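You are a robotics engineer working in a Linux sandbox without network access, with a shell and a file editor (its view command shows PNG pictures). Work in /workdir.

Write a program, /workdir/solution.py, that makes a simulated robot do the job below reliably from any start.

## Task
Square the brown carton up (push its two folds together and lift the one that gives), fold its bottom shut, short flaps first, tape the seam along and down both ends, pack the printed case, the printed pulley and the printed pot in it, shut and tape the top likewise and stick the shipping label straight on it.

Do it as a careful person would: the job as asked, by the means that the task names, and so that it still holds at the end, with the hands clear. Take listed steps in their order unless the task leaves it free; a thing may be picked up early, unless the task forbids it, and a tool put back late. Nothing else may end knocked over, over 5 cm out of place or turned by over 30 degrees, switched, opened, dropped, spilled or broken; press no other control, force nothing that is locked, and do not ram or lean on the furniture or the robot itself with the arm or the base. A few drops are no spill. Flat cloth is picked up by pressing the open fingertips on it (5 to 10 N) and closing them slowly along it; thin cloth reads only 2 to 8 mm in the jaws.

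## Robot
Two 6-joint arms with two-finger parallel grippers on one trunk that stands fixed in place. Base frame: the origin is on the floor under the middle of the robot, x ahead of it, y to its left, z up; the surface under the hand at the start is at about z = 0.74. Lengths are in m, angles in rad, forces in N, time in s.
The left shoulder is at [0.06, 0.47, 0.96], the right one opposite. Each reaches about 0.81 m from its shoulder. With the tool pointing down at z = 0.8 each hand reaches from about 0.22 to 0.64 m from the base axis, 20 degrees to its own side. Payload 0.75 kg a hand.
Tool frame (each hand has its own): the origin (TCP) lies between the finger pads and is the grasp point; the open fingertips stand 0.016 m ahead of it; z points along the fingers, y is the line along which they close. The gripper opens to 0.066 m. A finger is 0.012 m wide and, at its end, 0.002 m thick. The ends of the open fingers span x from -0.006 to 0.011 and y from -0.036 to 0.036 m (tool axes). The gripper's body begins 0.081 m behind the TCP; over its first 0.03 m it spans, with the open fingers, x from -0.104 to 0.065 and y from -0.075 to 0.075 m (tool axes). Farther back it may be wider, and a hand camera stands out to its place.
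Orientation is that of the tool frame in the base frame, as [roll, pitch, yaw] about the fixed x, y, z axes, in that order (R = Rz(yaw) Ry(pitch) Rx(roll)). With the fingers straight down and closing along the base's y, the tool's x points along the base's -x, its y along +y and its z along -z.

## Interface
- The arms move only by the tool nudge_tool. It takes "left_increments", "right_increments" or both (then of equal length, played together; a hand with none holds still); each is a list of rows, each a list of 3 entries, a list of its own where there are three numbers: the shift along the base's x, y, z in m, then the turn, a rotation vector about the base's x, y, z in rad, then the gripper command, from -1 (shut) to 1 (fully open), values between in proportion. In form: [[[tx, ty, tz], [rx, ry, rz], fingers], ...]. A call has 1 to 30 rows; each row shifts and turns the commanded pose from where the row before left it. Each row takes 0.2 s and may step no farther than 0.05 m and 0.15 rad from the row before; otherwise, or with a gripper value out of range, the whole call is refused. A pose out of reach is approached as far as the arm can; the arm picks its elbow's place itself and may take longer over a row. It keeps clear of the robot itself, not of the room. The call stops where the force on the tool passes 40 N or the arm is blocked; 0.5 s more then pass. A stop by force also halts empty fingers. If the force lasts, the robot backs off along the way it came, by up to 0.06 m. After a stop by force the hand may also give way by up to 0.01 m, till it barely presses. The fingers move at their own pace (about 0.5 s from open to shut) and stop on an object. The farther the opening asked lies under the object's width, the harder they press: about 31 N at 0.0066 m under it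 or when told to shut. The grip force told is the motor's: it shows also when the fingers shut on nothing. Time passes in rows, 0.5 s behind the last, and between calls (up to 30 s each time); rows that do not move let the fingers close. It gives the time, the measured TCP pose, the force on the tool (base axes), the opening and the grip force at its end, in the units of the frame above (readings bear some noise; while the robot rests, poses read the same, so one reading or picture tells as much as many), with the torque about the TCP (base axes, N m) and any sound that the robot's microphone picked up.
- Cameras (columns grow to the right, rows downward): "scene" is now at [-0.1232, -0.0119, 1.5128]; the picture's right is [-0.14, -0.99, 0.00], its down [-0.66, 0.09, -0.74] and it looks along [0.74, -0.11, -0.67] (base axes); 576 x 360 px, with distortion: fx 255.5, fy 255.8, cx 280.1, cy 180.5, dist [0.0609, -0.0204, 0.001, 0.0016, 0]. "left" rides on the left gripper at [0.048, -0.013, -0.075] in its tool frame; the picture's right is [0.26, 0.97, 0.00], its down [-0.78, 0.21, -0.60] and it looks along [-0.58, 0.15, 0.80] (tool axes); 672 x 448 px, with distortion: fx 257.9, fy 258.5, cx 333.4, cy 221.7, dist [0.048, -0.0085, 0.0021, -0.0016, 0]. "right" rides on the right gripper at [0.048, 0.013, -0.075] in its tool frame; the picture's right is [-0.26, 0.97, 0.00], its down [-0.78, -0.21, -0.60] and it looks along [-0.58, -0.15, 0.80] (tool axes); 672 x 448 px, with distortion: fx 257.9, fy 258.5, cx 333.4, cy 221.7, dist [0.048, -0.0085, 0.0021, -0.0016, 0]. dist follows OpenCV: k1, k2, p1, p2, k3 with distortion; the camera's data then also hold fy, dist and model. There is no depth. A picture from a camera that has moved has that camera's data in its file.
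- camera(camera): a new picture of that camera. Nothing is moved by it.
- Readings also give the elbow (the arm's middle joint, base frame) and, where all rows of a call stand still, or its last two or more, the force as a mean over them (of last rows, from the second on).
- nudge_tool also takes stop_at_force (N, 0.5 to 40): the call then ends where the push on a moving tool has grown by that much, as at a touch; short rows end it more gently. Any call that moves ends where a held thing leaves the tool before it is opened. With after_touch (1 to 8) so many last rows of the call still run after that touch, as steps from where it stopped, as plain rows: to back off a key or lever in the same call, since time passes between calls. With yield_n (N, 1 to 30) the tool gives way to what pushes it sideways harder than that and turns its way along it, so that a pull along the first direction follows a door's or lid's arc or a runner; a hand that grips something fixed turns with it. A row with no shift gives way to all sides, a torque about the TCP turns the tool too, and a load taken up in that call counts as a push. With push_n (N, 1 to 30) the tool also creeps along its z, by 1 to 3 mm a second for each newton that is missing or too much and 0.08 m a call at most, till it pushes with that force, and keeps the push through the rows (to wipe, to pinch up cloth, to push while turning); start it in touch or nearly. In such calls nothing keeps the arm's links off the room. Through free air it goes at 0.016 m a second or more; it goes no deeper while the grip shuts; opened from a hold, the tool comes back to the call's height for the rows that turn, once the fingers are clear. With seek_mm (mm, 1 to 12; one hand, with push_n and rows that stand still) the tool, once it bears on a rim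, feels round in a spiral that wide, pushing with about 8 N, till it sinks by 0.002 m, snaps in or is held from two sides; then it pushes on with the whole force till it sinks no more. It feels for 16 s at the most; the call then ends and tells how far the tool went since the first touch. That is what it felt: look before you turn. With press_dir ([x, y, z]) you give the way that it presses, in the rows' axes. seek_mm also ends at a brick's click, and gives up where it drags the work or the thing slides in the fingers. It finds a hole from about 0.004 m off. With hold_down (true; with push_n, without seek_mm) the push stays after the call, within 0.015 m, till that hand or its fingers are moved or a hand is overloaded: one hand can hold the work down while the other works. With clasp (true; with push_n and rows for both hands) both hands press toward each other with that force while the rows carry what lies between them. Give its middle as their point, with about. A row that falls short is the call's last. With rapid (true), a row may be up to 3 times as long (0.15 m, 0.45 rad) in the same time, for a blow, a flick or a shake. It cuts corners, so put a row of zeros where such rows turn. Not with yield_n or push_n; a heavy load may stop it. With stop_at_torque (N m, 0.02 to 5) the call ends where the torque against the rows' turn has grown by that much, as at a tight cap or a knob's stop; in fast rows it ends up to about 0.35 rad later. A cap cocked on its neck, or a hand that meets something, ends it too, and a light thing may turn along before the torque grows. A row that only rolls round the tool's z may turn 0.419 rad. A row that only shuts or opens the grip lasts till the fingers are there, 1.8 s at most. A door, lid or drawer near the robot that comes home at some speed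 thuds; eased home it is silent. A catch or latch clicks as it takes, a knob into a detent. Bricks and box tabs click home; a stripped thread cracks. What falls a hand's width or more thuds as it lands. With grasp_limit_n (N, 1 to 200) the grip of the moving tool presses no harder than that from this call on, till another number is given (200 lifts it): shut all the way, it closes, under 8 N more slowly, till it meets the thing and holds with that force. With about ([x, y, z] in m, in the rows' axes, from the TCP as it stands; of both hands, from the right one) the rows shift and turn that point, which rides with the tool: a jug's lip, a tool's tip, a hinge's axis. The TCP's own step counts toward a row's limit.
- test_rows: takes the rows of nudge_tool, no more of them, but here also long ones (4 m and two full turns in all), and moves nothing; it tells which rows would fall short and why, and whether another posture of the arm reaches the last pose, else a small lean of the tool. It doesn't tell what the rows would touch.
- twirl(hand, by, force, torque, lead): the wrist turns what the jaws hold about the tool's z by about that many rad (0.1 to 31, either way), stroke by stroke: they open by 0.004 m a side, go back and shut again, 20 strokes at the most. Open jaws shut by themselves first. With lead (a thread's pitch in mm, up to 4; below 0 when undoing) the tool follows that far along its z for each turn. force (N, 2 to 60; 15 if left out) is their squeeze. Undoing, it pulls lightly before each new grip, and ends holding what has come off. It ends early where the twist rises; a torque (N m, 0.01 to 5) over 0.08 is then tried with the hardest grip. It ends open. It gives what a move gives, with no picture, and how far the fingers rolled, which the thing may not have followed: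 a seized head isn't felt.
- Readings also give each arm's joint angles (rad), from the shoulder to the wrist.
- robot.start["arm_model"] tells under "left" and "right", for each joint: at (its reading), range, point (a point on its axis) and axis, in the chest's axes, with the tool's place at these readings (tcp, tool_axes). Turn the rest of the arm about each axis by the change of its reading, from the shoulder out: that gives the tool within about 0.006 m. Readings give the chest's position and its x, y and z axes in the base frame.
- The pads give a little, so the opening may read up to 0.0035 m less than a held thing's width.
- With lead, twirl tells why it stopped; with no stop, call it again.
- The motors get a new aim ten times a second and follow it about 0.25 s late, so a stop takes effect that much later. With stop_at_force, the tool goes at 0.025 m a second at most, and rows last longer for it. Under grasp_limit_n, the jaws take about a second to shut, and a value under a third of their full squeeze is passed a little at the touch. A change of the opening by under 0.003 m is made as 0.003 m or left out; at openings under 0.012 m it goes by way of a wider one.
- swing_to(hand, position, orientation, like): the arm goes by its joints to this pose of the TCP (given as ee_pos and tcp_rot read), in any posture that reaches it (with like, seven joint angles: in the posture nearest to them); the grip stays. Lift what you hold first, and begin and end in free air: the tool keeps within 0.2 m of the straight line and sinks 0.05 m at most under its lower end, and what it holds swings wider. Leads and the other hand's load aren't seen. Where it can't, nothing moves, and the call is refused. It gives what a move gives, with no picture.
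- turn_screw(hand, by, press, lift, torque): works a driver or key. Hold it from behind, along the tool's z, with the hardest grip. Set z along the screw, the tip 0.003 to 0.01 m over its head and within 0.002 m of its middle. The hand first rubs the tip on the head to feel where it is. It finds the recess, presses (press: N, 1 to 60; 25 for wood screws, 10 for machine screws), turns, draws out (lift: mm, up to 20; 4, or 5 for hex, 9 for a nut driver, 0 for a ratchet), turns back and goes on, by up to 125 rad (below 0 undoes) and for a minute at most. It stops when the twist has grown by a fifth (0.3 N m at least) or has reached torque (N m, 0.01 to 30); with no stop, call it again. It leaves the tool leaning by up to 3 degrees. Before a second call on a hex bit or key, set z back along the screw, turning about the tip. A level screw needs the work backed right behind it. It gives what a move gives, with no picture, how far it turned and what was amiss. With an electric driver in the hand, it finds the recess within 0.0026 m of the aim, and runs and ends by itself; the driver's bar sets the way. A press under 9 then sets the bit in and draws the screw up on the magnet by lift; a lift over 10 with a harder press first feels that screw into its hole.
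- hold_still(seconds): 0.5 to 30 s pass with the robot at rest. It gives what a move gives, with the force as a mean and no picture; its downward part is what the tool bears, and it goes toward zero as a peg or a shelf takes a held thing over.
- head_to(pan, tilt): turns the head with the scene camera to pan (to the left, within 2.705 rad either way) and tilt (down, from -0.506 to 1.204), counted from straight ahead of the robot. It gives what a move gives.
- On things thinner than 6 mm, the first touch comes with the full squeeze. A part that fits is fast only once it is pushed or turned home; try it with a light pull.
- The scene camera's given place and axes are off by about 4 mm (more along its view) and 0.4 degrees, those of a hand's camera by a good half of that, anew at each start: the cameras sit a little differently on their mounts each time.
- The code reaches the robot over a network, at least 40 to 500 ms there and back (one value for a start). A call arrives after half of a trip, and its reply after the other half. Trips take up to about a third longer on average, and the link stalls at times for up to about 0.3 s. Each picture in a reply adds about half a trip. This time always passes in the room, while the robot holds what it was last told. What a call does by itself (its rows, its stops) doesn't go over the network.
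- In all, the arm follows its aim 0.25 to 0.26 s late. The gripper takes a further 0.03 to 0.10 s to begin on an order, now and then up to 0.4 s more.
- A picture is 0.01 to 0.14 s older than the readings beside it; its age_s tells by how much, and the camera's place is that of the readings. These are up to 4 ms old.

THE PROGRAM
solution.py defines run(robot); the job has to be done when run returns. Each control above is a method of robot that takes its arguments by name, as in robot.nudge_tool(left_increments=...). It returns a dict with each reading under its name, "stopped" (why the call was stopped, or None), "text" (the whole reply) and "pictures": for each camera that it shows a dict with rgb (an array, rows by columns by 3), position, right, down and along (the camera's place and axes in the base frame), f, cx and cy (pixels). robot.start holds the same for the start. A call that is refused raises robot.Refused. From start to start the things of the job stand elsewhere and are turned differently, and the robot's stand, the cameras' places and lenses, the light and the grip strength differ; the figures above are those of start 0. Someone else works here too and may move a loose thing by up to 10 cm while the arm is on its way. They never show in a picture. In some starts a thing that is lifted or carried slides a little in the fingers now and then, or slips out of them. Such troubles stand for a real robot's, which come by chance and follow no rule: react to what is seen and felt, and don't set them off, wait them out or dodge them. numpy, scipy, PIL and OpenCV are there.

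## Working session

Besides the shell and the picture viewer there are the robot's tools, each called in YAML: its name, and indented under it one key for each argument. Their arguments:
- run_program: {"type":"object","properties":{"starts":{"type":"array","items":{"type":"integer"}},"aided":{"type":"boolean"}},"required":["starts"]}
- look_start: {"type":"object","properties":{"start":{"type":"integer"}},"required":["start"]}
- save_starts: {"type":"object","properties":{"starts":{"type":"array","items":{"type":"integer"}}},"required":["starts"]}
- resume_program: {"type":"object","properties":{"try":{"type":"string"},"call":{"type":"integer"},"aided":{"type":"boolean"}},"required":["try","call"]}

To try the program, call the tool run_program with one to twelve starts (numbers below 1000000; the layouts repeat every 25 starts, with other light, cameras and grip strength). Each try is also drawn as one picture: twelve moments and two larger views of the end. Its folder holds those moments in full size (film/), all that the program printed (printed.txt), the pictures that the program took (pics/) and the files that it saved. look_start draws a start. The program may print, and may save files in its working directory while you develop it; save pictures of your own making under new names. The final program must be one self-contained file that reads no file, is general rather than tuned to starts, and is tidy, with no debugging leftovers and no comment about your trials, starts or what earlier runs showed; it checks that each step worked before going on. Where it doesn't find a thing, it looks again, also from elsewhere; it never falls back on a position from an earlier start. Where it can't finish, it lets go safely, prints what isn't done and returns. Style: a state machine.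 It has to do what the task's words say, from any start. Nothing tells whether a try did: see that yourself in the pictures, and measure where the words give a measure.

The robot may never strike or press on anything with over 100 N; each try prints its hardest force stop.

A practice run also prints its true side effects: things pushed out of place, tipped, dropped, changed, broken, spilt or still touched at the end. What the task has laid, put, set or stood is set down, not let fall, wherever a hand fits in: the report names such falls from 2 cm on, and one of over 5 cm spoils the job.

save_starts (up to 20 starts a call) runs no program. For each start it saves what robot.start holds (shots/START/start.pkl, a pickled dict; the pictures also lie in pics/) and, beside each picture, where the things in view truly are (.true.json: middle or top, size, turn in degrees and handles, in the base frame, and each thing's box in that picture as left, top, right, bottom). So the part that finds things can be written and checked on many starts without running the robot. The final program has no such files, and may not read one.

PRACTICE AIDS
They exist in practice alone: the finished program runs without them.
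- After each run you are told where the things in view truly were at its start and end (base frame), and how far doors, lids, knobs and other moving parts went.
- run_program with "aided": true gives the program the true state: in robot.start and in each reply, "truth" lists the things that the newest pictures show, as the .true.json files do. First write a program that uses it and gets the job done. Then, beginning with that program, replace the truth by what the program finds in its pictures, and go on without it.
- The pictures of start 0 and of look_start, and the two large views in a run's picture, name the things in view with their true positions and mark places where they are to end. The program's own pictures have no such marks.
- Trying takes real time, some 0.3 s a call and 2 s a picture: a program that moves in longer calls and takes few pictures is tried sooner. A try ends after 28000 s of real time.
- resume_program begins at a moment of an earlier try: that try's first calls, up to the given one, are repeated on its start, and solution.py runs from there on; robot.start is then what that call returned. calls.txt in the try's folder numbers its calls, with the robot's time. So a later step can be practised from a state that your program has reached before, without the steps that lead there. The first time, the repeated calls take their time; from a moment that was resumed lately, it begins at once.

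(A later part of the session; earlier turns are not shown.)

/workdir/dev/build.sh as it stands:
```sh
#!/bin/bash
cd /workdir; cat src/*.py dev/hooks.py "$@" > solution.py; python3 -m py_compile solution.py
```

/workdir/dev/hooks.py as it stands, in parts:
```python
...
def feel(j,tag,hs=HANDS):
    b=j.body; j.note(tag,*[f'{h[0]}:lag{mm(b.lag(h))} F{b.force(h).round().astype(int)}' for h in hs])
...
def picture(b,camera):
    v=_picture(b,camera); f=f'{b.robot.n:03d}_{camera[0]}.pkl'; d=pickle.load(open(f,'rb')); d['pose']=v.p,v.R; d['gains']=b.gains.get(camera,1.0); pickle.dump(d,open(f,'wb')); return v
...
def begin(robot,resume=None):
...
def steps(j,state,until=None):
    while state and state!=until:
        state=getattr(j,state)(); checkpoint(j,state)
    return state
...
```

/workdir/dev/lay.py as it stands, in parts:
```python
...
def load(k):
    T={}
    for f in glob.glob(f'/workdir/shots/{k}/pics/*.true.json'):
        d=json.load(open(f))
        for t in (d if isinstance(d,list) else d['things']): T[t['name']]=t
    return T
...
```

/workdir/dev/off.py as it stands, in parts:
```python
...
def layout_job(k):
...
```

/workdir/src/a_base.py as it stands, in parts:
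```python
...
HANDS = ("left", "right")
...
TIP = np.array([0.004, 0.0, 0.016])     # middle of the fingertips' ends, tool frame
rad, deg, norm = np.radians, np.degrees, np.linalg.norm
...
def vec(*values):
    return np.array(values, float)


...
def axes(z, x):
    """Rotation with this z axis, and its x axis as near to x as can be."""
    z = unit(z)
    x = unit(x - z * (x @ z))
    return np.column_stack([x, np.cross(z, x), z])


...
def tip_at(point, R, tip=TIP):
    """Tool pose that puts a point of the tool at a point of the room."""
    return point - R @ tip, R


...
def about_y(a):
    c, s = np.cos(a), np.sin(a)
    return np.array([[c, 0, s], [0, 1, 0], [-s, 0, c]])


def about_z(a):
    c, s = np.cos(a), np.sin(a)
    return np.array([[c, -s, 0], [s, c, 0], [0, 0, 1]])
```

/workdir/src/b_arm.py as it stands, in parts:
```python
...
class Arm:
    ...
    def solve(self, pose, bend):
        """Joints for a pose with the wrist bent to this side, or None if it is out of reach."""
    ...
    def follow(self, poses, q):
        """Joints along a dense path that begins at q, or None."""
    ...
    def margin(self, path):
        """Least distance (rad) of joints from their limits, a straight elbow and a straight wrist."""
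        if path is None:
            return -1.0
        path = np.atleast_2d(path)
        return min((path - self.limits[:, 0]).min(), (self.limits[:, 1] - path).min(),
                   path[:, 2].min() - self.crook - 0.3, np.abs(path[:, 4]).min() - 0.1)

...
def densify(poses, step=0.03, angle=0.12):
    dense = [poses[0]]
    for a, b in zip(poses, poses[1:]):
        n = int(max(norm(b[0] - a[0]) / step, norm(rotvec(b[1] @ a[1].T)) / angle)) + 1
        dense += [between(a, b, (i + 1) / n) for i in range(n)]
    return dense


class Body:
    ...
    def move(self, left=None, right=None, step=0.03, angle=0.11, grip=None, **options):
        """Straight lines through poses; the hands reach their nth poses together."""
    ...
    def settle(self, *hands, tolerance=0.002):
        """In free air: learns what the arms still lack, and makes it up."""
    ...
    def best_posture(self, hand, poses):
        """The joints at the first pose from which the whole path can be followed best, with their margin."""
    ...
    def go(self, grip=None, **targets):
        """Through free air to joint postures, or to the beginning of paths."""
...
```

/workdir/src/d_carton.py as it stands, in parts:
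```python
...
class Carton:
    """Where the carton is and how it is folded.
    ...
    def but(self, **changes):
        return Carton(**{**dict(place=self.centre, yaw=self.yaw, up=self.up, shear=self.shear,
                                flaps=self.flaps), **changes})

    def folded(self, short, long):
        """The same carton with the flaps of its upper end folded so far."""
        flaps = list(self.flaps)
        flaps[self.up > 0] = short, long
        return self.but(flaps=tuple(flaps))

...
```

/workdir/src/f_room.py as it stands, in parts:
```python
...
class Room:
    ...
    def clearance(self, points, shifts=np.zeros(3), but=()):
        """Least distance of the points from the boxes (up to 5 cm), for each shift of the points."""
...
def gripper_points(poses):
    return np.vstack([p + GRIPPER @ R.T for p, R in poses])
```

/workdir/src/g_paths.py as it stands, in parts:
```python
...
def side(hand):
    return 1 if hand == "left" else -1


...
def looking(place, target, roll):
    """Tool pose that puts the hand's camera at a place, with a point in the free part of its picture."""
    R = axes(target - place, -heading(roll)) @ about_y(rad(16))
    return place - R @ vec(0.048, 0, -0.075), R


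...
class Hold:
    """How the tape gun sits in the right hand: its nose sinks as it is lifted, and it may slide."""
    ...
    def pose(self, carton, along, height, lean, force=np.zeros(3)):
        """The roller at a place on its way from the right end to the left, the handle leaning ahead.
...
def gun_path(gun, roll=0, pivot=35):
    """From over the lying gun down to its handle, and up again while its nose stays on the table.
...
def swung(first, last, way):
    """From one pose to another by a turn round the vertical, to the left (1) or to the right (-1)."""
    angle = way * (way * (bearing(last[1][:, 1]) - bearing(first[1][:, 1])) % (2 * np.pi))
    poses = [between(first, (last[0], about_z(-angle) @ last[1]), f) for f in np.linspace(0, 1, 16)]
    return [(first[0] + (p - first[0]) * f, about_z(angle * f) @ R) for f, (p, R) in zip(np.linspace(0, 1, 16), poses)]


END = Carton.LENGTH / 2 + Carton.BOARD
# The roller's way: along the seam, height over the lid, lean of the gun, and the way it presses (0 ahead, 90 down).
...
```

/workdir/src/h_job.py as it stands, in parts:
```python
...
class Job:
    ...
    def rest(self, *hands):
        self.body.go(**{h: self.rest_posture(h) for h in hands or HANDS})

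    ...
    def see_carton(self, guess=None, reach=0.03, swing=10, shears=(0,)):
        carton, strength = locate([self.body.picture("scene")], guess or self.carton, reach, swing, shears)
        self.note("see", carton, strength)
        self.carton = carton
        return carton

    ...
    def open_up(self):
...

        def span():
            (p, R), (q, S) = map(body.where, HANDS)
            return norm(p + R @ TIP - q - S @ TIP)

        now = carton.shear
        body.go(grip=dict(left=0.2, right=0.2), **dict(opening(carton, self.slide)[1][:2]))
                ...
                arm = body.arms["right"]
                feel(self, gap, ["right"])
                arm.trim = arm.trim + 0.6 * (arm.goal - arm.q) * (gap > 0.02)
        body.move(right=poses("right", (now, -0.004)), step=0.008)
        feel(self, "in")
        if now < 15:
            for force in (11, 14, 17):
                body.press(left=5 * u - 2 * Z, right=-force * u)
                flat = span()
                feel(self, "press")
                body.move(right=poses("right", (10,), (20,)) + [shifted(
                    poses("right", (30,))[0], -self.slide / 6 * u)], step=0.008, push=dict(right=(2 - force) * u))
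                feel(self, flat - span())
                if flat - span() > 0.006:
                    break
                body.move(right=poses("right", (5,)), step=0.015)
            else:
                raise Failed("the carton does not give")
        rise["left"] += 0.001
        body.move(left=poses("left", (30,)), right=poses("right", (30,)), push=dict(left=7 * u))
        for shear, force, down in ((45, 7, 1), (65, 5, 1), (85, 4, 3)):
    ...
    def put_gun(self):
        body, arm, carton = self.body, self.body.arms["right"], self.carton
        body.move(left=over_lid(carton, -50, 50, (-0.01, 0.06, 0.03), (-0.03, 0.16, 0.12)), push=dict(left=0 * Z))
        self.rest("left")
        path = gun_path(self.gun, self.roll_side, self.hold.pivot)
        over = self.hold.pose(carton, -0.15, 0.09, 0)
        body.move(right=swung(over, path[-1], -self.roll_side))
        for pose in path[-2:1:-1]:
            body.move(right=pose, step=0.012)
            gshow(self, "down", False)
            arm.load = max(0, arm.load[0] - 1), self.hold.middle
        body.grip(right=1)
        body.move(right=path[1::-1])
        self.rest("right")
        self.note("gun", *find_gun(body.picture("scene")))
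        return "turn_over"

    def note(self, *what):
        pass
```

```bash
cd /workdir; cat dev/hooks.py dev/off.py dev/geo.py; cat /tmp/x.py; cat /tmp/t5.py; cat /tmp/t1.py; python3 /tmp/t1.py
```

```text
# ======== development hooks (not part of the final program)
import pickle, os, time
from PIL import Image
np.set_printoptions(precision=3, suppress=True, linewidth=200)
class Spy:
    def __init__(s, robot, n=0):
        s.r=robot; s.start=robot.start; s.n=n; s.Refused=robot.Refused; s.T={}; s.seen=set(); s.last=robot.start; s.note(robot.start)
    def note(s,r):
        for t in r.get('truth',[]) or []: s.T[t['name'].replace('brown carton ','')]=t
        if r.get('truth') is not None: s.seen={t['name'].replace('brown carton ','') for t in r['truth']}
        if 'left_ee_pos' in r: s.last=r
    def __getattr__(s,name):
        f=getattr(s.r,name)
        def call(**k):
            try: r=f(**k)
            except s.Refused as e: print('  REFUSED',name,e); raise
            s.n+=1; s.note(r)
            for l in r['text'].split('\n'):
                if name!='camera' and l and not l.startswith(('heard: rip','left_','right_','time_s','chest','head pan','left joints','right joints','stopped in','stops so far')): print(f'  #{s.n}>>',l[:200])
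            if name=='camera':
                c=k['camera']; p=r['pictures'][c]; f_=f'{s.n:03d}_{c[0]}'
                Image.fromarray(p['rgb']).save(f_+'.png')
                pickle.dump(dict(pic=p,truth=r.get('truth'),T=s.T,r={k:v for k,v in s.last.items() if k not in('pictures','truth','text','arm_model')}),open(f_+'.pkl','wb'))
            return r
        return call
def true_carton(T,seen=None):
    """centre, R, shear"""
    S={k:v for k,v in T.items() if seen is None or k in seen}
    th=S['left wall']['now'] if 'left wall' in S else 180-S['back wall']['now'] if 'back wall' in S else S['right wall']['now'] if 'right wall' in S else 90
    e=vec(np.cos(rad(th)),0,np.sin(rad(th))); P=[];Q=[];D=[];E=[]; f=-0.075*e
    M={'front':(f,0.0505,-X),'back':(f+0.15*e,0.0505,X),'left':(f+0.075*e-0.11*X,0.0465,e),'right':(f+0.075*e+0.11*X,0.0465,-e)}
    for s_,(p,hv,ax) in M.items():
        for n,sg in (('bottom',-1),('top',1)):
            t=S.get(f'{s_} {n} flap')
            if t: P.append(p+sg*hv*Y); Q.append(t['pivot']); D.append(-sg*ax); E.append(t['axis'])
    if len(P)<2: return None
    for n in ('left wall','back wall'):
        if n in S: D.append(-Y); E.append(S[n]['axis'])
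    P,Q,D,E=map(np.array,(P,Q,D,E))
    R=Rotation.align_vectors(np.vstack([Q-Q.mean(0),0.05*E]),np.vstack([P-P.mean(0),0.05*D]))[0].as_matrix()
    return Q.mean(0)-R@P.mean(0),R,th
def mm(v): return (1e3*np.asarray(v)).round().astype(int)
START=int(os.getcwd().split('start')[-1].split('_')[0]) if 'start' in os.getcwd() else -1
def fmt(x):
    if isinstance(x,(float,np.floating)): return f'{x:.3g}'
    if isinstance(x,np.ndarray): return str(mm(x))
    if isinstance(x,Carton): return f'C{mm(x.centre)[:2]}y{deg(x.yaw):.0f}s{x.shear:.0f}'
    return str(x)
def truth_line(j):
    r=j.body.robot; t=true_carton(r.T,r.seen)
    if not t: return ''
    c,R,th=t; o=f' T:{mm(c)} y{deg(bearing(R[:,0])):.0f} s{th:.0f} u_z{R[2,0]:.2f} v_z{R[2,1]:.2f}'
    for n in ('bottom','top'):
        a=[r.T[k]['now'] if k in r.seen else None for k in [f'{s} {n} flap' for s in('left','right','front','back')]]
        if any(x and abs(x)>4 for x in a): o+=' '+n[0].upper()+'/'.join('?' if x is None else f'{x:.0f}' for x in a)
    return o
def note(j,*what):
    b=j.body; print(f'#{b.robot.n}',*map(fmt,what),truth_line(j) if what[-1] is not None else '')
Job.note=note
def feel(j,tag,hs=HANDS):
    b=j.body; j.note(tag,*[f'{h[0]}:lag{mm(b.lag(h))} F{b.force(h).round().astype(int)}' for h in hs])
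_picture=Body.picture
def picture(b,camera):
    v=_picture(b,camera); f=f'{b.robot.n:03d}_{camera[0]}.pkl'; d=pickle.load(open(f,'rb')); d['pose']=v.p,v.R; d['gains']=b.gains.get(camera,1.0); pickle.dump(d,open(f,'wb')); return v
Body.picture=picture
def checkpoint(j,state):
    r=j.body.robot; j.body.robot=None; pickle.dump((state,r.n,r.T,dump(j)),open(f'ck_{r.n}.pkl','wb')); j.body.robot=r; print(f'== #{r.n} t={r.last["time_s"]:.0f} {state}')
def dump(o):
    if type(o).__name__ in ('Job','Body','Arm','Room','Carton','View','Hold'): return ('obj',type(o).__name__,dump(o.__dict__))
    if isinstance(o,dict): return {k:dump(v) for k,v in o.items() if k not in('truth','arm_model')}
    if isinstance(o,(list,tuple)): return type(o)(dump(v) for v in o)
    return o
def undump(o):
    if isinstance(o,tuple) and len(o)==3 and isinstance(o[0],str) and o[0]=='obj':
        x=object.__new__(globals()[o[1]]); x.__dict__.update(undump(o[2])); return x
    if isinstance(o,dict): return {k:undump(v) for k,v in o.items()}
    if isinstance(o,(list,tuple)): return type(o)(undump(v) for v in o)
    return o
def begin(robot,resume=None):
    spy=Spy(robot); j=Job(spy); state='survey'
    if resume:
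        state,spy.n,T,d=pickle.load(open(f'/workdir/runs/{resume[0]}/ck_{resume[1]}.pkl','rb')); spy.T={**T,**spy.T}
        old=undump(d)
        for h,a in old.body.arms.items():
            for k,v in j.body.arms[h].__dict__.items():
                if k not in a.__dict__ or (k=='load' and not isinstance(a.load,tuple)): setattr(a,k,v)
        pass; old.body.robot=spy; j.body.__dict__.update(old.body.__dict__); old.body=j.body; j.__dict__.update(old.__dict__)
    return j,state
def steps(j,state,until=None):
    while state and state!=until:
        state=getattr(j,state)(); checkpoint(j,state)
    return state
_take=Body.take
def take(b,reply):
    _take(b,reply)
    with open('log.pkl','ab') as f:
        for h,a in b.arms.items():
            if a.sent is not None and not reply.get('stopped'): pickle.dump((h,a.sent,a.q-a.offset,reply[h+'_ft_force'],reply[h+'_moment'],a.way),f)
Body.take=take

def true_gun(j):
    G=j.body.robot.T['red tape gun']; c=vec(*G['centre']); d=vec(*G['handles'][0])-c
    gy=-j.body.where('right')[1][:,1]
    R1=Rotation.align_vectors([unit(d),0.01*gy],[unit([-0.094,-0.016,0]),0.01*Y])[0].as_matrix()
    C=[turn(d,a)@R1 for a in rad(np.arange(-20,20,0.5))]
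    k=np.argmin([abs(deg(np.arccos(R[2,2]))-G['tilt'])+0.03*abs(i*0.5-20) for i,R in enumerate(C)])
    return c,C[k]
def gshow(j,tag,snap=True):
    b=j.body; r=b.robot
    if snap: b.picture('scene')
    o=f'#{r.n} {tag}'; tc=true_carton(r.T,r.seen); p,R=b.where('right'); K=j.carton
    m=p+R@j.hold.roller-K.lid; g0=b.goal('right'); g=g0[0]+g0[1]@j.hold.roller-K.lid; B=np.array([-K.u,K.n,Z])
    if snap: o+=f' goal{mm(B@g)} read{mm(B@m)}'
    if tc and 'red tape gun' in r.seen:
        c,Rc,th=tc; u=unit(Rc[:,0]*LEVEL); u=u*np.sign(u@K.u); n=np.cross(Z,u); g,G=true_gun(j); x=g+G@ROLLER-c-0.054*Z; gi=G.T@R[:,2]
        o+=f" true{mm([-x@u,x@n,x[2]])} lean{deg(np.arctan2(G[:,0]@u,-G[2,0])):.0f} side{deg(np.arcsin(G[2,2])):.0f} yaw{deg(np.arcsin(G[:,2]@u)):.0f} piv{deg(np.arctan2(gi[0],-gi[2])):.0f} g{mm(G.T@(p-g))}"+(f" C{mm(B@(c-K.centre))[:2]}y{deg(wrap(bearing(u)-K.yaw)):.0f}" if snap else '')
    print(o,f"F{b.force('right').round().astype(int)}",*b.heard); b.heard=[]
import glob,pickle,sys,time,os
for f in sorted(glob.glob('/workdir/src/*.py')): exec(compile(open(f).read(),f,'exec'))
np.set_printoptions(precision=2,suppress=True,linewidth=200)
def mm(v): return (1e3*np.asarray(v)).round(1)
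MODEL=pickle.load(open('/workdir/shots/0/start.pkl','rb'))['arm_model']
def mkarms():
    A={h:Arm(h,MODEL[h],vec(0,0,0.96)) for h in HANDS}
    for a in A.values(): a.goal=a.q=np.zeros(6)
    return A
def loadview(f,arms=None):
    d=pickle.load(open(f,'rb')); v=View(d['pic'],d.get('gains',1.0)); v.T=d['T']; v.truth={t['name'].replace('brown carton ',''):t for t in d['truth'] or []}; v.file=f; v.reply=d['r']
    h={'l':'left','r':'right','s':'scene'}[f[-5]]
    if h!='scene':
        a=(arms or mkarms())[h]; v.joints=np.array(d['r'][h+'_joint angles'])[Arm.JOINTS]*a.signs
    if 'pose' in d: v.p,v.R=d['pose']
    return h,v
def hsv(v): return cv2.cvtColor(v.rgb,cv2.COLOR_RGB2HSV)
def true_carton(T,seen=None):
    """centre, R, shear"""
    S={k:v for k,v in T.items() if seen is None or k in seen}
    th=S['left wall']['now'] if 'left wall' in S else 180-S['back wall']['now'] if 'back wall' in S else S['right wall']['now'] if 'right wall' in S else 90
    e=vec(np.cos(rad(th)),0,np.sin(rad(th))); P=[];Q=[];D=[];E=[]; f=-0.075*e
    M={'front':(f,0.0505,-X),'back':(f+0.15*e,0.0505,X),'left':(f+0.075*e-0.11*X,0.0465,e),'right':(f+0.075*e+0.11*X,0.0465,-e)}
    for s_,(p,hv,ax) in M.items():
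        for n,sg in (('bottom',-1),('top',1)):
            t=S.get(f'{s_} {n} flap')
            if t: P.append(p+sg*hv*Y); Q.append(t['pivot']); D.append(-sg*ax); E.append(t['axis'])
    if len(P)<2: return None
    for n in ('left wall','back wall'):
        if n in S: D.append(-Y); E.append(S[n]['axis'])
    P,Q,D,E=map(np.array,(P,Q,D,E))
    R=Rotation.align_vectors(np.vstack([Q-Q.mean(0),0.05*E]),np.vstack([P-P.mean(0),0.05*D]))[0].as_matrix()
    return Q.mean(0)-R@P.mean(0),R,th
def overlay(v,c,scale=3,box=None,im=None):
    pts,_=c.edges(0.006); pts=pts[~c.hides(pts,v.p)]
    if im is None: im=cv2.resize(v.rgb,None,fx=scale,fy=scale,interpolation=cv2.INTER_CUBIC)
    for p in (v.project(pts)+0.5)*scale-0.5: cv2.circle(im,(int(round(p[0])),int(round(p[1]))),1,(0,255,255),-1)
    return im if box is None else im[box[1]*scale:box[3]*scale,box[0]*scale:box[2]*scale]
class FakeRobot:
    start=pickle.load(open('/workdir/shots/0/start.pkl','rb'))
def layout_job(k):
    L=pickle.load(open('/workdir/dev/L.pkl','rb'))[k]; T=L['T']; j=Job(FakeRobot()); c,R,th=true_carton(T)
    j.carton=Carton(c,bearing(R[:,0]),0,2); j.room.front,back=L['lim']; j.room.put("leaflet", vec(back + 0.1, 0, 0), 0, (0.2, 1.2), 1.0)
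    g=L['gun'] or (vec(0.42,-0.34,0.769),0.0)
    if 'red tape gun' in T: g=vec(*T['red tape gun']['centre']),rad(T['red tape gun']['yaw'])
    t=T['shipping label']; G=globals(); old=G['find_gun'],G['find_part'],G['find_feeder']
    G['find_gun']=lambda v:g; G['find_part']=lambda v,n:(vec(*T['printed '+n]['centre']),rad(T['printed '+n]['yaw'])); G['find_feeder']=lambda v:(vec(*t['centre']),rad(t['yaw']+90),1)
    j.note_things(None); G['find_gun'],G['find_part'],G['find_feeder']=old
    for h in HANDS: j.body.arms[h].goal=j.rest_posture(h)
    return j
def gridbox(x,y,z,step=0.008):
    ax=[np.linspace(a,b_,max(2,int(abs(b_-a)/step)+2)) for a,b_ in (x,y,z)]
    G=np.stack(np.meshgrid(*ax,indexing='ij'),-1); m=np.ones(G.shape[:3],bool); m[1:-1,1:-1,1:-1]=False
    return G[m]
def gripper(half):
    P={}
    for n,s in (('f+',1),('f-',-1)):
        L=[]
        for z in np.arange(0.016,-0.082,-0.006):
            f=min(1,(0.016-z)/0.076)
            L+=[(x,s*(half+y),z) for x in np.linspace(-0.001-0.016*f,0.009+0.023*f,4) for y in (0,0.002+0.02*f)]
        L=np.array(L); P[n]=L[L[:,2]<-0.012]; P['t'+n[1]]=L[L[:,2]>=-0.012]
    P['rail']=gridbox((-0.02,0.022),(-0.075,0.075),(-0.125,-0.081))
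    P['cam']=gridbox((0.03,0.065),(-0.022,0.022),(-0.09,-0.067))
    P['block']=np.vstack([gridbox((-0.104,-0.06),(-0.024,0.024),(-0.14,-0.105)),gridbox((-0.06,-0.02),(-0.015,0.015),(-0.16,-0.125))])
    P['wrist']=gridbox((-0.03,0.03),(-0.03,0.03),(-0.23,-0.125))
    return P
def panels(c,Rc,bot=(0,0,0,0),top=(0,0,0,0)):
    """square carton; flap angles left,right,front,back in degrees -> name:(centre,R,half)"""
    u,v,w=Rc.T; B={}; t=0.00175
    for i,(n,out,along,d,hl,hv) in enumerate((('L',-u,w,0.11,0.075,0.0465),('R',u,w,0.11,0.075,0.0465),('F',-w,u,0.075,0.11,0.0505),('K',w,u,0.075,0.11,0.0505))):
        B[n+'W']=(c+out*(d+t),np.column_stack([along,v,out]),A(hl,hv,t))
        for e,sg,an in (('B',-1,bot),('T',1,top)):
            a=rad(an[i]); f=sg*v*np.cos(a)-out*np.sin(a); o=out*np.cos(a)+sg*v*np.sin(a)
            B[n+e+'F']=(c+out*d+sg*hv*v+0.03775*f+t*o,np.column_stack([along,f,o]),A(hl-0.003,0.03775,t))
    B['table']=(A(0.6,0,0.69),np.eye(3),A(0.4,1,0.05)); B['plat']=(A(-0.2,0,0.633),np.eye(3),A(0.375,0.7,0.2))
    return B
def sdist(P,box):
    c,R,h=box; q=np.abs((P-c)@R)-h
    return (np.linalg.norm(np.maximum(q,0),axis=1)+np.minimum(q.max(1),0)).min()
def clear(pose,half,B,lim=0.012,extra=None):
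    p,R=pose; o=[]; G=gripper(half)
    if extra: G.update(extra)
    for n,P in G.items():
        W=P@R.T+p
        for k,bx in B.items():
            d=sdist(W,bx)
            if d<lim: o.append(f'{n}|{k}:{1e3*d:.0f}')
    return ' '.join(o)
class Fake:
    def __init__(s,k=1):
        m=pickle.load(open(f'/workdir/shots/{k}/start.pkl','rb'))['arm_model']; s.K={h:Kin(m[h],A(0,0,0.96)) for h in H}
    def q(s,h): return A(0.7,0.2,1.6,0,1.2,0.5)
def run(robot):
    j,st=begin(robot,('076_start20',159)); j.roll_side=1; st=steps(j,st,'turn_over')
    b=j.body; c=j.carton
    b.go(right=looking(c.lid+0.2*c.u+0.06*Z-0.12*c.n,c.lid+0.11*c.u,c.yaw+rad(120))); b.picture('right')
exec(open('/workdir/dev/off.py').read())
j=layout_job(20); arms=j.body.arms
def clasp(c,Rc,axis,s,line,beta,half):
    """tool pose; Rc columns u v w; axis index; line = direction of fingertip line (world)"""
    out=s*Rc[:,axis]; m=np.cross(out,line); z=-out*np.cos(beta)+m*np.sin(beta)
    R=np.column_stack([np.cross(line,z),line,z])
    return tip_at(c+half*out,R)
# dynamic programme over beta for each hand
def best(hand,frames,axis,s,psi,half):
    arm=arms[hand]; res=[]
    other=[k for k in range(3) if k!=axis]
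    B=rad(np.arange(-50,51,10))
    for bend in (1,-1):
        Q=[];M=[]
        for c,Rc in frames:
            line=Rc[:,other[0]]*np.cos(psi)+Rc[:,other[1]]*np.sin(psi)
            row=[];mr=[]
            for b in B:
                P=clasp(c,Rc,axis,s,line,b,half); q=arm.solve(P,bend)
                m=-1 if q is None else min(arm.margin(q),0.3)
                g=gripper_points([P]); m=min(m,(g[:,2].min()-0.75)*10,j.room.clearance(g,but=[k for k in j.room.boxes if k!='trunk'])*10)
                row.append(q if q is not None else np.zeros(6)); mr.append(m)
            Q.append(np.array(row)); M.append(np.array(mr))
        V=M[0].copy(); path=[[i] for i in range(len(B))]
        for k in range(1,len(frames)):
            ok=(np.abs(Q[k][:,None]-Q[k-1][None]).max(2)<0.9)&(np.abs(B[:,None]-B[None])<0.2)
            T=np.where(ok,V[None]-0.001*np.abs(B[:,None]-B[None]),-9); i=T.argmax(1); V=np.minimum(T.max(1),M[k]-0.001*np.abs(B)); path=[path[a]+[n] for n,a in enumerate(i)]
        i=V.argmax(); res.append((V[i],bend,deg(B[path[i]]).round().astype(int)))
    return max(res,key=lambda r:r[0])
for name,axis,half,zc in (('w',2,0.0785,0.95),('u',0,0.1135,0.92)):
  for yaw in (-30,-40):
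    for mid,dy in (((0.39,-0.07),0),((0.38,-0.03),15),((0.37,0.0),30)):
      for d in (1,-1):
        c0=Carton((0.39,-0.07),rad(yaw),-1); frames=[]
        for k in range(13):
            f=k/12; g=min(1,3*f,3-3*f); a=d*np.pi*f
            p=c0.centre+(vec(*mid,0)-c0.centre*LEVEL)*g; p[2]=np.interp(f,(0,0.1,0.7,1),(0.866,zc-0.02,zc,0.794))
            frames.append((p,about_z(rad(dy*g*(1 if axis==2 else -1)))@turn(c0.R[:,axis],a)@c0.R))
        o=[]
        for hand in HANDS:
            s=(1 if hand=='left' else -1)*(1 if axis==2 else -1)
            r=max(((best(hand,frames,axis,s,rad(psi),half),psi) for psi in range(0,360,30)),key=lambda r:r[0][0])
            o.append(f'{r[0][0]:.2f} b{r[0][1]} psi{r[1]} {r[0][2][::3]}')
        print(name,yaw,mid,d,*o,flush=True)
exec(open('/workdir/dev/off.py').read())
for k in range(25):
    j=layout_job(k); B=j.room.boxes
    f=lambda n:'(%.2f %.2f %4.0f)'%(*B[n][0][:2],deg(bearing(B[n][1][:,0])))
    print(k,'front %.2f leaf %.2f'%(j.room.front,B['leaflet'][0][0]-0.1),'C(%.2f %.2f %4.0f)'%(*j.carton.centre[:2],deg(j.carton.yaw)),'lab',f('label'),'roll',f('gun roll'),'board',f('board'))
0 front 0.24 leaf 0.74 C(0.44 -0.13  -85) lab (0.61 -0.30  -13) roll (0.52 -0.48    3) board (0.53 0.25  147)
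1 front 0.30 leaf 0.77 C(0.45 -0.09  -88) lab (0.65 -0.29   -7) roll (0.53 -0.46    1) board (0.58 0.31  111)
2 front 0.30 leaf 0.82 C(0.47 -0.05 -107) lab (0.66 -0.22   24) roll (0.50 -0.41    0) board (0.62 0.30  155)
3 front 0.24 leaf 0.72 C(0.45 -0.07 -108) lab (0.62 -0.28    7) roll (0.46 -0.46   12) board (0.44 0.32  -50)
4 front 0.25 leaf 0.77 C(0.41 -0.14 -106) lab (0.61 -0.29   -4) roll (0.50 -0.47    1) board (0.56 0.16  180)
5 front 0.22 leaf 0.72 C(0.35 0.00 -113) lab (0.56 -0.13   -7) roll (0.45 -0.33    0) board (0.49 0.39   41)
6 front 0.25 leaf 0.80 C(0.45 -0.01    6) lab (0.62 -0.23    9) roll (0.49 -0.44   18) board (0.45 0.35  159)
7 front 0.24 leaf 0.75 C(0.46 -0.16  -97) lab (0.61 -0.30   -4) roll (0.53 -0.48   23) board (0.60 0.29   82)
8 front 0.25 leaf 0.76 C(0.45 -0.10  -89) lab (0.63 -0.31  -22) roll (0.50 -0.50   12) board (0.51 0.24 -146)
9 front 0.25 leaf 0.77 C(0.40 -0.18  -89) lab (0.66 -0.28  -14) roll (0.53 -0.45    1) board (0.44 0.34 -109)
10 front 0.29 leaf 0.81 C(0.48 -0.12  -98) lab (0.66 -0.23  -25) roll (0.51 -0.41    8) board (0.48 0.33  -79)
11 front 0.22 leaf 0.72 C(0.38 -0.12  -83) lab (0.56 -0.31  -17) roll (0.47 -0.50    7) board (0.49 0.27 -167)
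12 front 0.25 leaf 0.80 C(0.44 -0.16 -115) lab (0.60 -0.32   -2) roll (0.46 -0.50    1) board (0.50 0.29 -148)
13 front 0.24 leaf 0.85 C(0.44 -0.12  -91) lab (0.61 -0.25  -12) roll (0.47 -0.45   -2) board (0.44 0.24  165)
14 front 0.29 leaf 0.81 C(0.48 -0.06 -101) lab (0.65 -0.27    0) roll (0.53 -0.42    0) board (0.49 0.32   54)
15 front 0.33 leaf 0.85 C(0.50 -0.10  -89) lab (0.70 -0.21    0) roll (0.58 -0.37    0) board (0.61 0.26  -29)
16 front 0.23 leaf 0.70 C(0.35 -0.15 -107) lab (0.56 -0.33    0) roll (0.48 -0.50   17) board (0.37 0.26  -41)
17 front 0.29 leaf 0.77 C(0.49 -0.05  -90) lab (0.66 -0.21  -13) roll (0.59 -0.36    9) board (0.50 0.36  123)
18 front 0.24 leaf 0.76 C(0.46 -0.04  -98) lab (0.62 -0.19  -14) roll (0.51 -0.37   -8) board (0.53 0.40 -147)
19 front 0.24 leaf 0.77 C(0.41 0.03  -94) lab (0.67 -0.18  -18) roll (0.48 -0.26    3) board (0.57 0.37  149)
20 front 0.24 leaf 0.68 C(0.41 -0.08 -108) lab (0.61 -0.27   22) roll (0.48 -0.44    0) board (0.44 0.32 -132)
21 front 0.25 leaf 0.77 C(0.43 -0.10  -93) lab (0.61 -0.23  -11) roll (0.48 -0.45  -11) board (0.47 0.29  -16)
22 front 0.26 leaf 0.78 C(0.44 -0.10 -113) lab (0.62 -0.26    1) roll (0.52 -0.43   -6) board (0.45 0.33  124)
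23 front 0.24 leaf 0.73 C(0.44 -0.07  -84) lab (0.61 -0.24   14) roll (0.47 -0.41    3) board (0.62 0.30 -106)
24 front 0.29 leaf 0.82 C(0.48 -0.17 -107) lab (0.66 -0.33    5) roll (0.52 -0.52   21) board (0.52 0.26   57)
```

```bash
cd /workdir; ls runs/076_start20 runs/077_start20 | head -80; ls runs/*.png 2>/dev/null | tail -3; tail -20 runs/076_start20/printed.txt
```

```text
runs/076_start20:
129_s.pkl
129_s.png
146_s.pkl
146_s.png
159_s.pkl
159_s.png
162_s.pkl
162_s.png
164_l.pkl
164_l.png
calls.txt
ck_142.pkl
ck_159.pkl
film
film.png
log.pkl
pics
printed.txt
solution.py

runs/077_start20:
calls.txt
film
film.png
log.pkl
pics
printed.txt
solution.py
#139 [-85  20] off[14 -2 -3] true[-66  -5  10] lean-4 side-2 yaw2 piv37 g[-68  -9  -8] F[10  5  6] rip
#140 [-50  20] off[13 -3 -4] true[-31  -4  10] lean-2 side-2 yaw1 piv38 g[-66 -10  -9] F[10  6  6] rip
#141 [-15  20] off[12 -2 -3] true[ 5  1 10] lean1 side-3 yaw-1 piv38 g[-68 -10  -9] F[8 6 8] rip
#142 [-15  20] off[11 -2 -3] true[-4 -3 10] lean3 side-2 yaw1 piv38 g[-67  -9  -9] F[7 8 8] rip
== #142 t=238 tape2
#146 beside goal[-15   0  20] read[-7 -3 17] true[-8 -4 10] lean4 side-2 yaw1 piv37 g[-67 -10  -9] C[6 3]y1 F[4 5 4]
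#147 [40 20] off[7 0 0] true[61 -1 10] lean18 side-2 yaw1 piv37 g[-65 -11 -11] F[-1 -9  2] rip rip
#148 [88 20] off[ 3  0 -2] true[90 -5 12] lean46 side0 yaw1 piv36 g[-62 -12 -11] F[  2 -13   2] rip
#149 [94 20] off[ 3  0 -3] true[95 -5 11] lean46 side1 yaw2 piv36 g[-61 -12 -12] F[  1 -14   2] rip
#150 [98 20] off[ 3 -1 -3] true[100  -4  11] lean46 side0 yaw2 piv37 g[-61 -13 -11] F[  2 -14   1]
#151 [102  20] off[ 3 -1 -2] true[104  -6  12] lean46 side0 yaw1 piv36 g[-61 -12 -12] F[  2 -14   1]
#152 [106  20] off[ 4 -2 -3] true[109  -9  11] lean46 side1 yaw1 piv36 g[-61 -13 -11] F[  1 -13   1]
#153 [110  20] off[ 19  -8 -24] true[147 -14 -25] lean36 side1 yaw-1 piv36 g[-64 -12 -12] F[  1 -14  -7]
#154 [126   0] off[-3 -2 -8] true[125 -10 -17] lean43 side-1 yaw-4 piv35 g[-64 -14 -12] F[ -1 -10  -5] rip
#155 [126 -20] off[-5  0  0] true[124 -11 -31] lean44 side-2 yaw-6 piv33 g[-64 -13 -12] F[-5  6  3] rip snap
#156 [126 -42] off[-5 -1  1] true[126 -15 -54] lean44 side-2 yaw-7 piv32 g[-64 -14 -12] F[-5  7  1]
#157 [134 -40] off[-7  1  4] true[143 -14 -56] lean41 side-1 yaw-7 piv32 g[-65 -13 -13] F[  0 -12  -4]
#159 off goal[144   0  92] read[138   2  85] true[150  -2  71] lean28 side-1 yaw-1 piv36 g[-67 -13 -13] C[6 3]y1 F[  0   2 -10]
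== #159 t=266 put_gun
#162 back goal[-167    0   80] read[-170    0   80] true[-168    1   69] lean0 side-4 yaw1 piv39 g[-71  -9  -7] C[6 4]y1 F[-11  -4 -12]
```

View /workdir/start0/pics/000_scene.png

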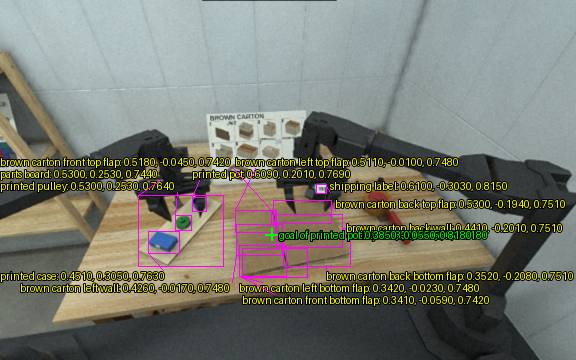

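```bash
cd /workdir; cat > /tmp/t9.py <<'E'
exec(open('/workdir/dev/off.py').read())
for k in (20,5,19,0,24,15):
  j=layout_job(k); arm=j.body.arms['right']; T=pickle.load(open('/workdir/dev/L.pkl','rb'))[k]['T']
  c=Carton((0.395,-0.075),rad(-40),-1).folded(90,90); h=Hold()
  for roll in (1,-1):
    path=gun_path(j.gun,roll); 
    q=arm.solve(path[0],1); 
    if q is None: print(k,'none'); continue
    o=[]
    for hz in (0.03,0.05,0.07,0.09):
        sw=swung(path[-1],h.pose(c,-0.165,hz,0),np.sign(q[5]))
        Q=arm.follow(densify(path+sw),q); o.append('%.2f'%arm.margin(Q))
    print(k,roll,'q6 %.2f'%q[5],o)
E
OMP_NUM_THREADS=1 python3 /tmp/t9.py
```

```text
20 1 q6 2.95 ['0.06', '0.06', '0.06', '0.06']
20 -1 q6 -2.95 ['0.06', '0.06', '0.06', '0.06']
5 1 q6 2.95 ['0.06', '0.06', '0.06', '0.06']
5 -1 q6 -2.78 ['0.19', '0.19', '0.19', '0.19']
19 1 q6 2.95 ['0.06', '0.06', '0.06', '0.06']
19 -1 q6 -2.68 ['0.26', '0.26', '0.25', '0.25']
0 1 q6 2.95 ['0.06', '0.06', '0.06', '0.06']
0 -1 q6 -2.95 ['0.06', '0.06', '0.06', '0.06']
24 1 q6 2.49 ['0.26', '0.26', '0.26', '0.26']
24 -1 q6 -2.95 ['0.07', '0.07', '0.07', '0.07']
15 1 q6 2.95 ['0.06', '0.06', '0.06', '0.06']
15 -1 q6 -2.95 ['0.02', '0.01', '0.01', '0.01']
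```

```bash
cd /workdir; python3 - <<'E'
s=open('src/h_job.py').read()
s=s.replace("""        over = self.hold.pose(carton, -0.15, 0.09, 0)
        body.move(right=swung(over, path[-1], -self.roll_side))
""","""        body.move(right=swung(path[-1], self.hold.pose(carton, -0.15, 0.07, 0), self.roll_side)[::-1])
""")
open('src/h_job.py','w').write(s)
E
cat > /tmp/x.py <<'E'
def run(robot):
    j,st=begin(robot,('076_start20',159)); j.roll_side=1; st=steps(j,st,'turn_over')
    b=j.body; c=j.carton
    b.go(right=looking(c.lid+0.24*c.u+0.06*Z-0.06*c.n,c.lid+0.11*c.u,c.yaw+rad(160))); b.picture('right')
    j.rest()
    b.go(left=looking(c.lid-0.22*c.u+0.06*Z+0.06*c.n,c.lid-0.11*c.u,c.yaw+rad(-20))); b.picture('left')
E
dev/build.sh /tmp/x.py
```

```text
(no output)
```

resume_program:
  try: "runs/076_start20"
  call: 159
  aided: true

```text
start 20: the program ran to its end; ended at 321 s after 19 calls; force stops 0; side effects: none; picture: runs/078_start20/film.png
truly, at the start (base frame, m): brown carton middle [0.434, -0.011, 0.742], turned -108.0 degrees; printed case middle [0.376, 0.247, 0.763], turned -36.0 degrees; brown carton inside top [0.392, 0.003, 0.818], turned -108.0 degrees; printed pulley middle [0.439, 0.317, 0.764], turned -42.0 degrees; printed pot middle [0.502, 0.388, 0.769], turned -42.0 degrees; shipping label middle [0.613, -0.273, 0.815], turned -68.0 degrees; red tape gun middle [0.444, -0.451, 0.769], turned 0.0 degrees; parts board middle [0.439, 0.317, 0.744], turned -42.0 degrees; brown carton left bottom flap middle [0.364, 0.049, 0.748], turned to 0.0 degrees (shut 90.0, open 0.0); brown carton front bottom flap middle [0.35, 0.016, 0.742], turned to 0.0 degrees (shut 90.0, open 0.0); brown carton left wall middle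 [0.445, 0.022, 0.748], turned to 2.0 degrees (shut 90.0, open 0.0); brown carton left top flap middle [0.526, -0.004, 0.748], turned to 0.0 degrees (shut 90.0, open 0.0); brown carton front top flap middle [0.519, -0.038, 0.742], turned to 0.0 degrees (shut 90.0, open 0.0); brown carton back bottom flap middle [0.304, -0.126, 0.751], turned to 0.0 degrees (shut 90.0, open 0.0)
truly, at the end (base frame, m): brown carton middle [0.34, -0.126, 0.866], turned -41.0 degrees; printed case middle [0.376, 0.247, 0.763], turned -36.0 degrees; brown carton inside top [0.391, -0.068, 0.911], turned -41.0 degrees; printed pulley middle [0.439, 0.317, 0.764], turned -42.0 degrees; printed pot middle [0.502, 0.388, 0.769], turned -42.0 degrees; shipping label middle [0.613, -0.273, 0.815], turned -68.0 degrees; brown carton left bottom flap middle [0.337, -0.022, 0.91], turned to 95.1 degrees (shut 90.0, open 0.0); brown carton left wall middle [0.309, 0.004, 0.866], turned to 87.8 degrees (shut 90.0, open 0.0); brown carton back bottom flap middle [0.42, -0.043, 0.917], turned to 90.4 degrees (shut 90.0, open 0.0); brown carton front bottom flap middle [0.365, -0.097, 0.917], turned to 90.5 degrees (shut 90.0, open 0.0); brown carton back wall middle [0.446, -0.014, 0.866], turned to 92.2 degrees (shut 90.0, open 0.0); brown carton left top flap middle [0.309, 0.004, 0.782], turned to -0.0 degrees (shut 90.0, open 0.0); brown carton right bottom flap middle [0.449, -0.118, 0.911], turned to 93.1 degrees (shut 90.0, open 0.0); brown carton back top flap middle [0.445, -0.015, 0.778], turned to 1.7 degrees (shut 90.0, open 0.0); brown carton front top flap middle [0.341, -0.125, 0.778], turned to 1.4 degrees (shut 90.0, open 0.0); brown carton right wall middle [0.477, -0.144, 0.866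], turned to 87.8 degrees (shut 90.0, open 0.0)
truly, parts that move: brown carton left bottom flap turns from 90 (shut) to 0 (open) degrees: 0 at the start, 0 to 95.2 on the way, 95.1 at the end; brown carton front bottom flap turns from 90 (shut) to 0 (open) degrees: 0 at the start, 0 to 90.5 on the way, 90.5 at the end; brown carton left wall turns from 90 (shut) to 0 (open) degrees: 2 at the start, 2 to 87.8 on the way, 87.8 at the end; brown carton left top flap turns from 90 (shut) to 0 (open) degrees: 0 at the start, 0 to 0 on the way, -0 at the end; brown carton front top flap turns from 90 (shut) to 0 (open) degrees: 0 at the start, 0 to 1.4 on the way, 1.4 at the end; brown carton back bottom flap turns from 90 (shut) to 0 (open) degrees: 0 at the start, 0 to 90.4 on the way, 90.4 at the end; brown carton back wall turns from 90 (shut) to 0 (open) degrees: 92.2 at the start, 92.2 to 92.2 on the way, 92.2 at the end; brown carton back top flap turns from 90 (shut) to 0 (open) degrees: 1.7 at the start, 1.7 to 1.7 on the way, 1.7 at the end
#164 down true[-370 -215 -158] lean22 side34 yaw28 piv36 g[-71 -20  -9] F[-1  0  7]
#165 down true[-385 -189 -156] lean31 side46 yaw25 piv33 g[-70 -20  -8] F[11  2 -4]
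#166 down true[-399 -173 -153] lean41 side56 yaw20 piv33 g[-70 -20  -8] F[11  1 -5]
#167 down true[-406 -161 -151] lean51 side65 yaw13 piv24 g[-70 -20  -8] F[0 0 4]
#168 down true[-412 -154 -152] lean70 side78 yaw8 piv11 g[-68 -20  -6] F[0 0 3]
#169 down true[-412 -161 -151] lean90 side90 yaw-0 piv-1 g[-66 -20  -5] F[-3  1 13]
#173 gun [ 447 -445  769] 0.221 
== #173 t=306 turn_over
```

```bash
cd /workdir; ls runs/078_start20; cat dev/mont.py; python3 dev/mont.py /tmp/m.png 2 1 2 runs/078_start20/*_r.png runs/078_start20/*_l.png
```

```text
173_s.pkl
173_s.png
175_r.pkl
175_r.png
178_l.pkl
178_l.png
calls.txt
ck_173.pkl
film
film.png
log.pkl
pics
printed.txt
solution.py
#!/usr/bin/env python3
"""mont.py out cols scale rot files..."""
import sys
from PIL import Image, ImageDraw
out,cols,scale,rot=sys.argv[1],int(sys.argv[2]),float(sys.argv[3]),sys.argv[4]
ims=[]
for f in sys.argv[5:]:
    im=Image.open(f).convert('RGB')
    if rot=='r' or (rot=='a' and im.size==(672,448)): im=im.rotate(180)
    im=im.resize((int(im.width*scale),int(im.height*scale)),Image.LANCZOS)
    ImageDraw.Draw(im).text((3,3),f.split('/')[-1],fill=(255,255,0))
    ims.append(im)
w=max(i.width for i in ims); h=max(i.height for i in ims)
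rows=(len(ims)+cols-1)//cols
W=Image.new('RGB',(w*cols,h*rows))
for k,i in enumerate(ims): W.paste(i,(w*(k%cols),h*(k//cols)))
W.save(out)
```

View /tmp/m.png

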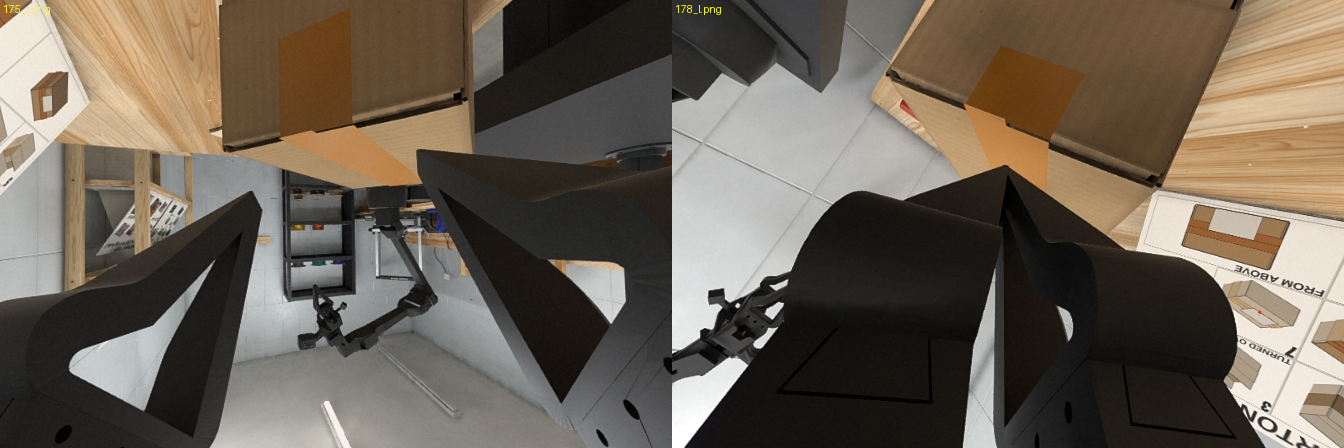

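```bash
cd /workdir; cat > /tmp/t10.py <<'E'
exec(open('/workdir/dev/off.py').read())
j=layout_job(20); arms=j.body.arms
def frames(a,b,d):
    mid=vec(0.385,-0.01,0.97); my=rad(-15)
    F=[(a.centre,a.yaw,0),(a.centre+0.06*Z,a.yaw,0)]+[(mid,my,k*45) for k in range(5)]+[(b.centre+0.08*Z,b.yaw,180),(b.centre,b.yaw,180)]
    return [(p,about_z(y)@about_y(d*rad(t))) for p,y,t in F]
def path(hand,F,psi,b0,b1):
    out=side(hand)*Y; line=about_y(rad(psi))@X; m=np.cross(out,line); P=[]
    for (p,A),b in zip(F,rad(np.array([b0,b0,b0*0.5,b0*0.25,0,b1*0.25,b1*0.5,b1,b1]))):
        z=-out*np.cos(b)+m*np.sin(b); P.append(tip_at(p+A@out*0.0785,A@np.column_stack([np.cross(line,z),line,z])))
    return P
S1=[Carton(p,rad(y),-1) for p,y in (((0.395,-0.075),-40),((0.36,-0.02),-28),((0.42,-0.1),-30))]
S2=[Carton(p,rad(y),1).but(flaps=((90,90),(0,0))) for p,y in (((0.37,0.05),-35),((0.41,0.05),-30),((0.35,0),-40))]
def score(hand,P):
    m=j.body.best_posture(hand,P)[0]
    g=gripper_points(densify(P,0.06,0.3)); return min(m,0.3,(g[:,2].min()-0.745)*10,j.room.clearance(g,but=[k for k in j.room.boxes if k!='trunk'])*10)
for d in (1,-1):
  for hand in HANDS:
    res=[]
    for psi in range(0,360,15):
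      if 45<psi%180<135: continue
      for b0 in (-50,-35,-20,0,20,35,50):
        for b1 in (-50,-35,35,50):
            s=[]
            for a,b in zip(S1,S2):
                s.append(score(hand,path(hand,frames(a,b,d),psi,b0,b1)))
                if s[-1]<-0.1: break
            res.append((min(s),psi,b0,b1,np.round(s,2)))
    res.sort(key=lambda r:-r[0])
    print(d,hand); [print('   ',r[1:]) for r in res[:8]]
E
OMP_NUM_THREADS=1 python3 /tmp/t10.py
```

```text
1 left
    (150, -50, 35, array([0.3, 0.3, 0.3]))
    (150, -50, 50, array([0.3, 0.3, 0.3]))
    (165, -50, 35, array([0.3, 0.3, 0.3]))
    (165, -50, 50, array([0.3, 0.3, 0.3]))
    (330, 50, -50, array([0.3, 0.3, 0.3]))
    (345, 50, -50, array([0.3, 0.3, 0.3]))
    (330, 35, -50, array([0.3 , 0.29, 0.3 ]))
    (150, -35, 35, array([0.3 , 0.28, 0.3 ]))
1 right
    (30, -50, 35, array([0.3, 0.3, 0.3]))
    (30, -50, 50, array([0.3, 0.3, 0.3]))
    (30, -35, 35, array([0.3, 0.3, 0.3]))
    (30, -35, 50, array([0.3, 0.3, 0.3]))
    (45, -50, 50, array([0.25, 0.25, 0.25]))
    (45, -35, 50, array([0.25, 0.25, 0.25]))
    (45, -50, 35, array([0.23, 0.23, 0.23]))
    (45, -35, 35, array([0.23, 0.23, 0.23]))
-1 left
    (165, -50, 35, array([0.3, 0.3, 0.3]))
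    (165, -50, 50, array([0.3, 0.3, 0.3]))
    (345, 50, -50, array([0.3, 0.3, 0.3]))
    (345, 50, -35, array([0.24, 0.24, 0.24]))
    (345, 35, -50, array([0.2 , 0.3 , 0.25]))
    (345, 35, -35, array([0.2 , 0.24, 0.24]))
    (165, -35, 35, array([0.18, 0.3 , 0.23]))
    (165, -35, 50, array([0.18, 0.3 , 0.23]))
-1 right
    (30, -50, 50, array([0.3, 0.3, 0.3]))
    (30, -35, 50, array([0.3, 0.3, 0.3]))
    (30, -50, 35, array([0.3 , 0.3 , 0.27]))
    (30, -35, 35, array([0.3 , 0.3 , 0.27]))
    (45, -50, 50, array([0.25, 0.25, 0.25]))
    (45, -35, 50, array([0.25, 0.25, 0.25]))
    (45, -50, 35, array([0.23, 0.23, 0.23]))
    (45, -35, 35, array([0.23, 0.23, 0.23]))
```

```bash
cd /workdir; python3 - <<'E'
s=open('src/g_paths.py').read()
s=s.replace('''END = Carton.LENGTH''','''def clasping(middle, A, lean, gap=0.0):
    """Open fingertips of both hands on the long walls of the carton, whose axes are A."""
    poses = {}
    for h in HANDS:
        out, line = side(h) * Y, about_y(rad(90 + 60 * side(h))) @ X
        z = np.cross(out, line) * np.sin(rad(lean)) - out * np.cos(rad(lean))
        poses[h] = tip_at(middle + (Carton.WIDTH / 2 + Carton.BOARD + gap) * A @ out, A @ axes(z, np.cross(line, z)))
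    return poses


def turning_frames(start, goal):
    """Middle and axes of the carton, and the hands' lean, while it is turned over in the air."""
    high = vec(0.385, -0.01, 0.97)
    stages = ([(start.centre + height * Z, start.yaw, 0, -38) for height in (0, 0.06)]
              + [(high, rad(-15), 45 * k, 10 * k - 20) for k in range(5)]
              + [(goal.centre + height * Z, goal.yaw, 180, 38) for height in (0.09, 0.015, -0.003)])
    return [(middle, about_z(yaw) @ about_y(rad(angle)), lean) for middle, yaw, angle, lean in stages]


def turning_paths(start, goal):
    frames = turning_frames(start, goal)
    (a, A, first), (b, B, last) = frames[0], frames[-1]
    poses = ([clasping(a + 0.1 * Z, A, first, 0.03), clasping(a, A, first, 0.02)] + [clasping(*f) for f in frames]
             + [clasping(b + 0.005 * Z, B, last, 0.025), clasping(b + 0.15 * Z, B, last, 0.04)])
    return {h: [pose[h] for pose in poses] for h in HANDS}


END = Carton.LENGTH''')
open('src/g_paths.py','w').write(s)
s=open('src/h_job.py').read()
s=s.replace('''    def note(self, *what):
''','''    def span(self):
        """Distance between the fingertips of the two hands."""
        (p, R), (q, S) = map(self.body.where, HANDS)
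        return norm(p + R @ TIP - q - S @ TIP)

    def turn_over(self):
        body = self.body
        start = self.see_carton()
        goal = Carton((0.37, 0.05), rad(-35), 1, 90, start.flaps)
        paths = turning_paths(start, goal)
        body.go(grip=dict(left=1, right=1), **paths)
        body.move(**{h: paths[h][1] for h in HANDS})
        body.settle(*HANDS)
        body.move(**{h: paths[h][2] for h in HANDS}, step=0.01)
        for middle, A, lean in turning_frames(start, goal):
            body.move(**clasping(middle, A, lean), step=0.015, angle=0.08,
                      push={h: -9 * side(h) * A[:, 1] for h in HANDS})
            body.picture("scene")
            feel(self, "%.3f" % self.span())
        body.move(**{h: paths[h][-2] for h in HANDS}, step=0.006, push={h: 0 * Z for h in HANDS})
        body.move(**{h: paths[h][-1] for h in HANDS})
        self.rest()
        self.see_carton(goal, 0.04, 12, (-4, 0, 4))
        return "pack"

    def note(self, *what):
''')
s=s.replace('''        def span():
            (p, R), (q, S) = map(body.where, HANDS)
            return norm(p + R @ TIP - q - S @ TIP)

''','').replace("flat = span()","flat = self.span()").replace("flat - span()","flat - self.span()")
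open('src/h_job.py','w').write(s)
E
cat > /tmp/x.py <<'E'
def run(robot):
    j,st=begin(robot,('078_start20',173)); st=steps(j,st,'pack')
E
dev/build.sh /tmp/x.py
```

```text
(no output)
```

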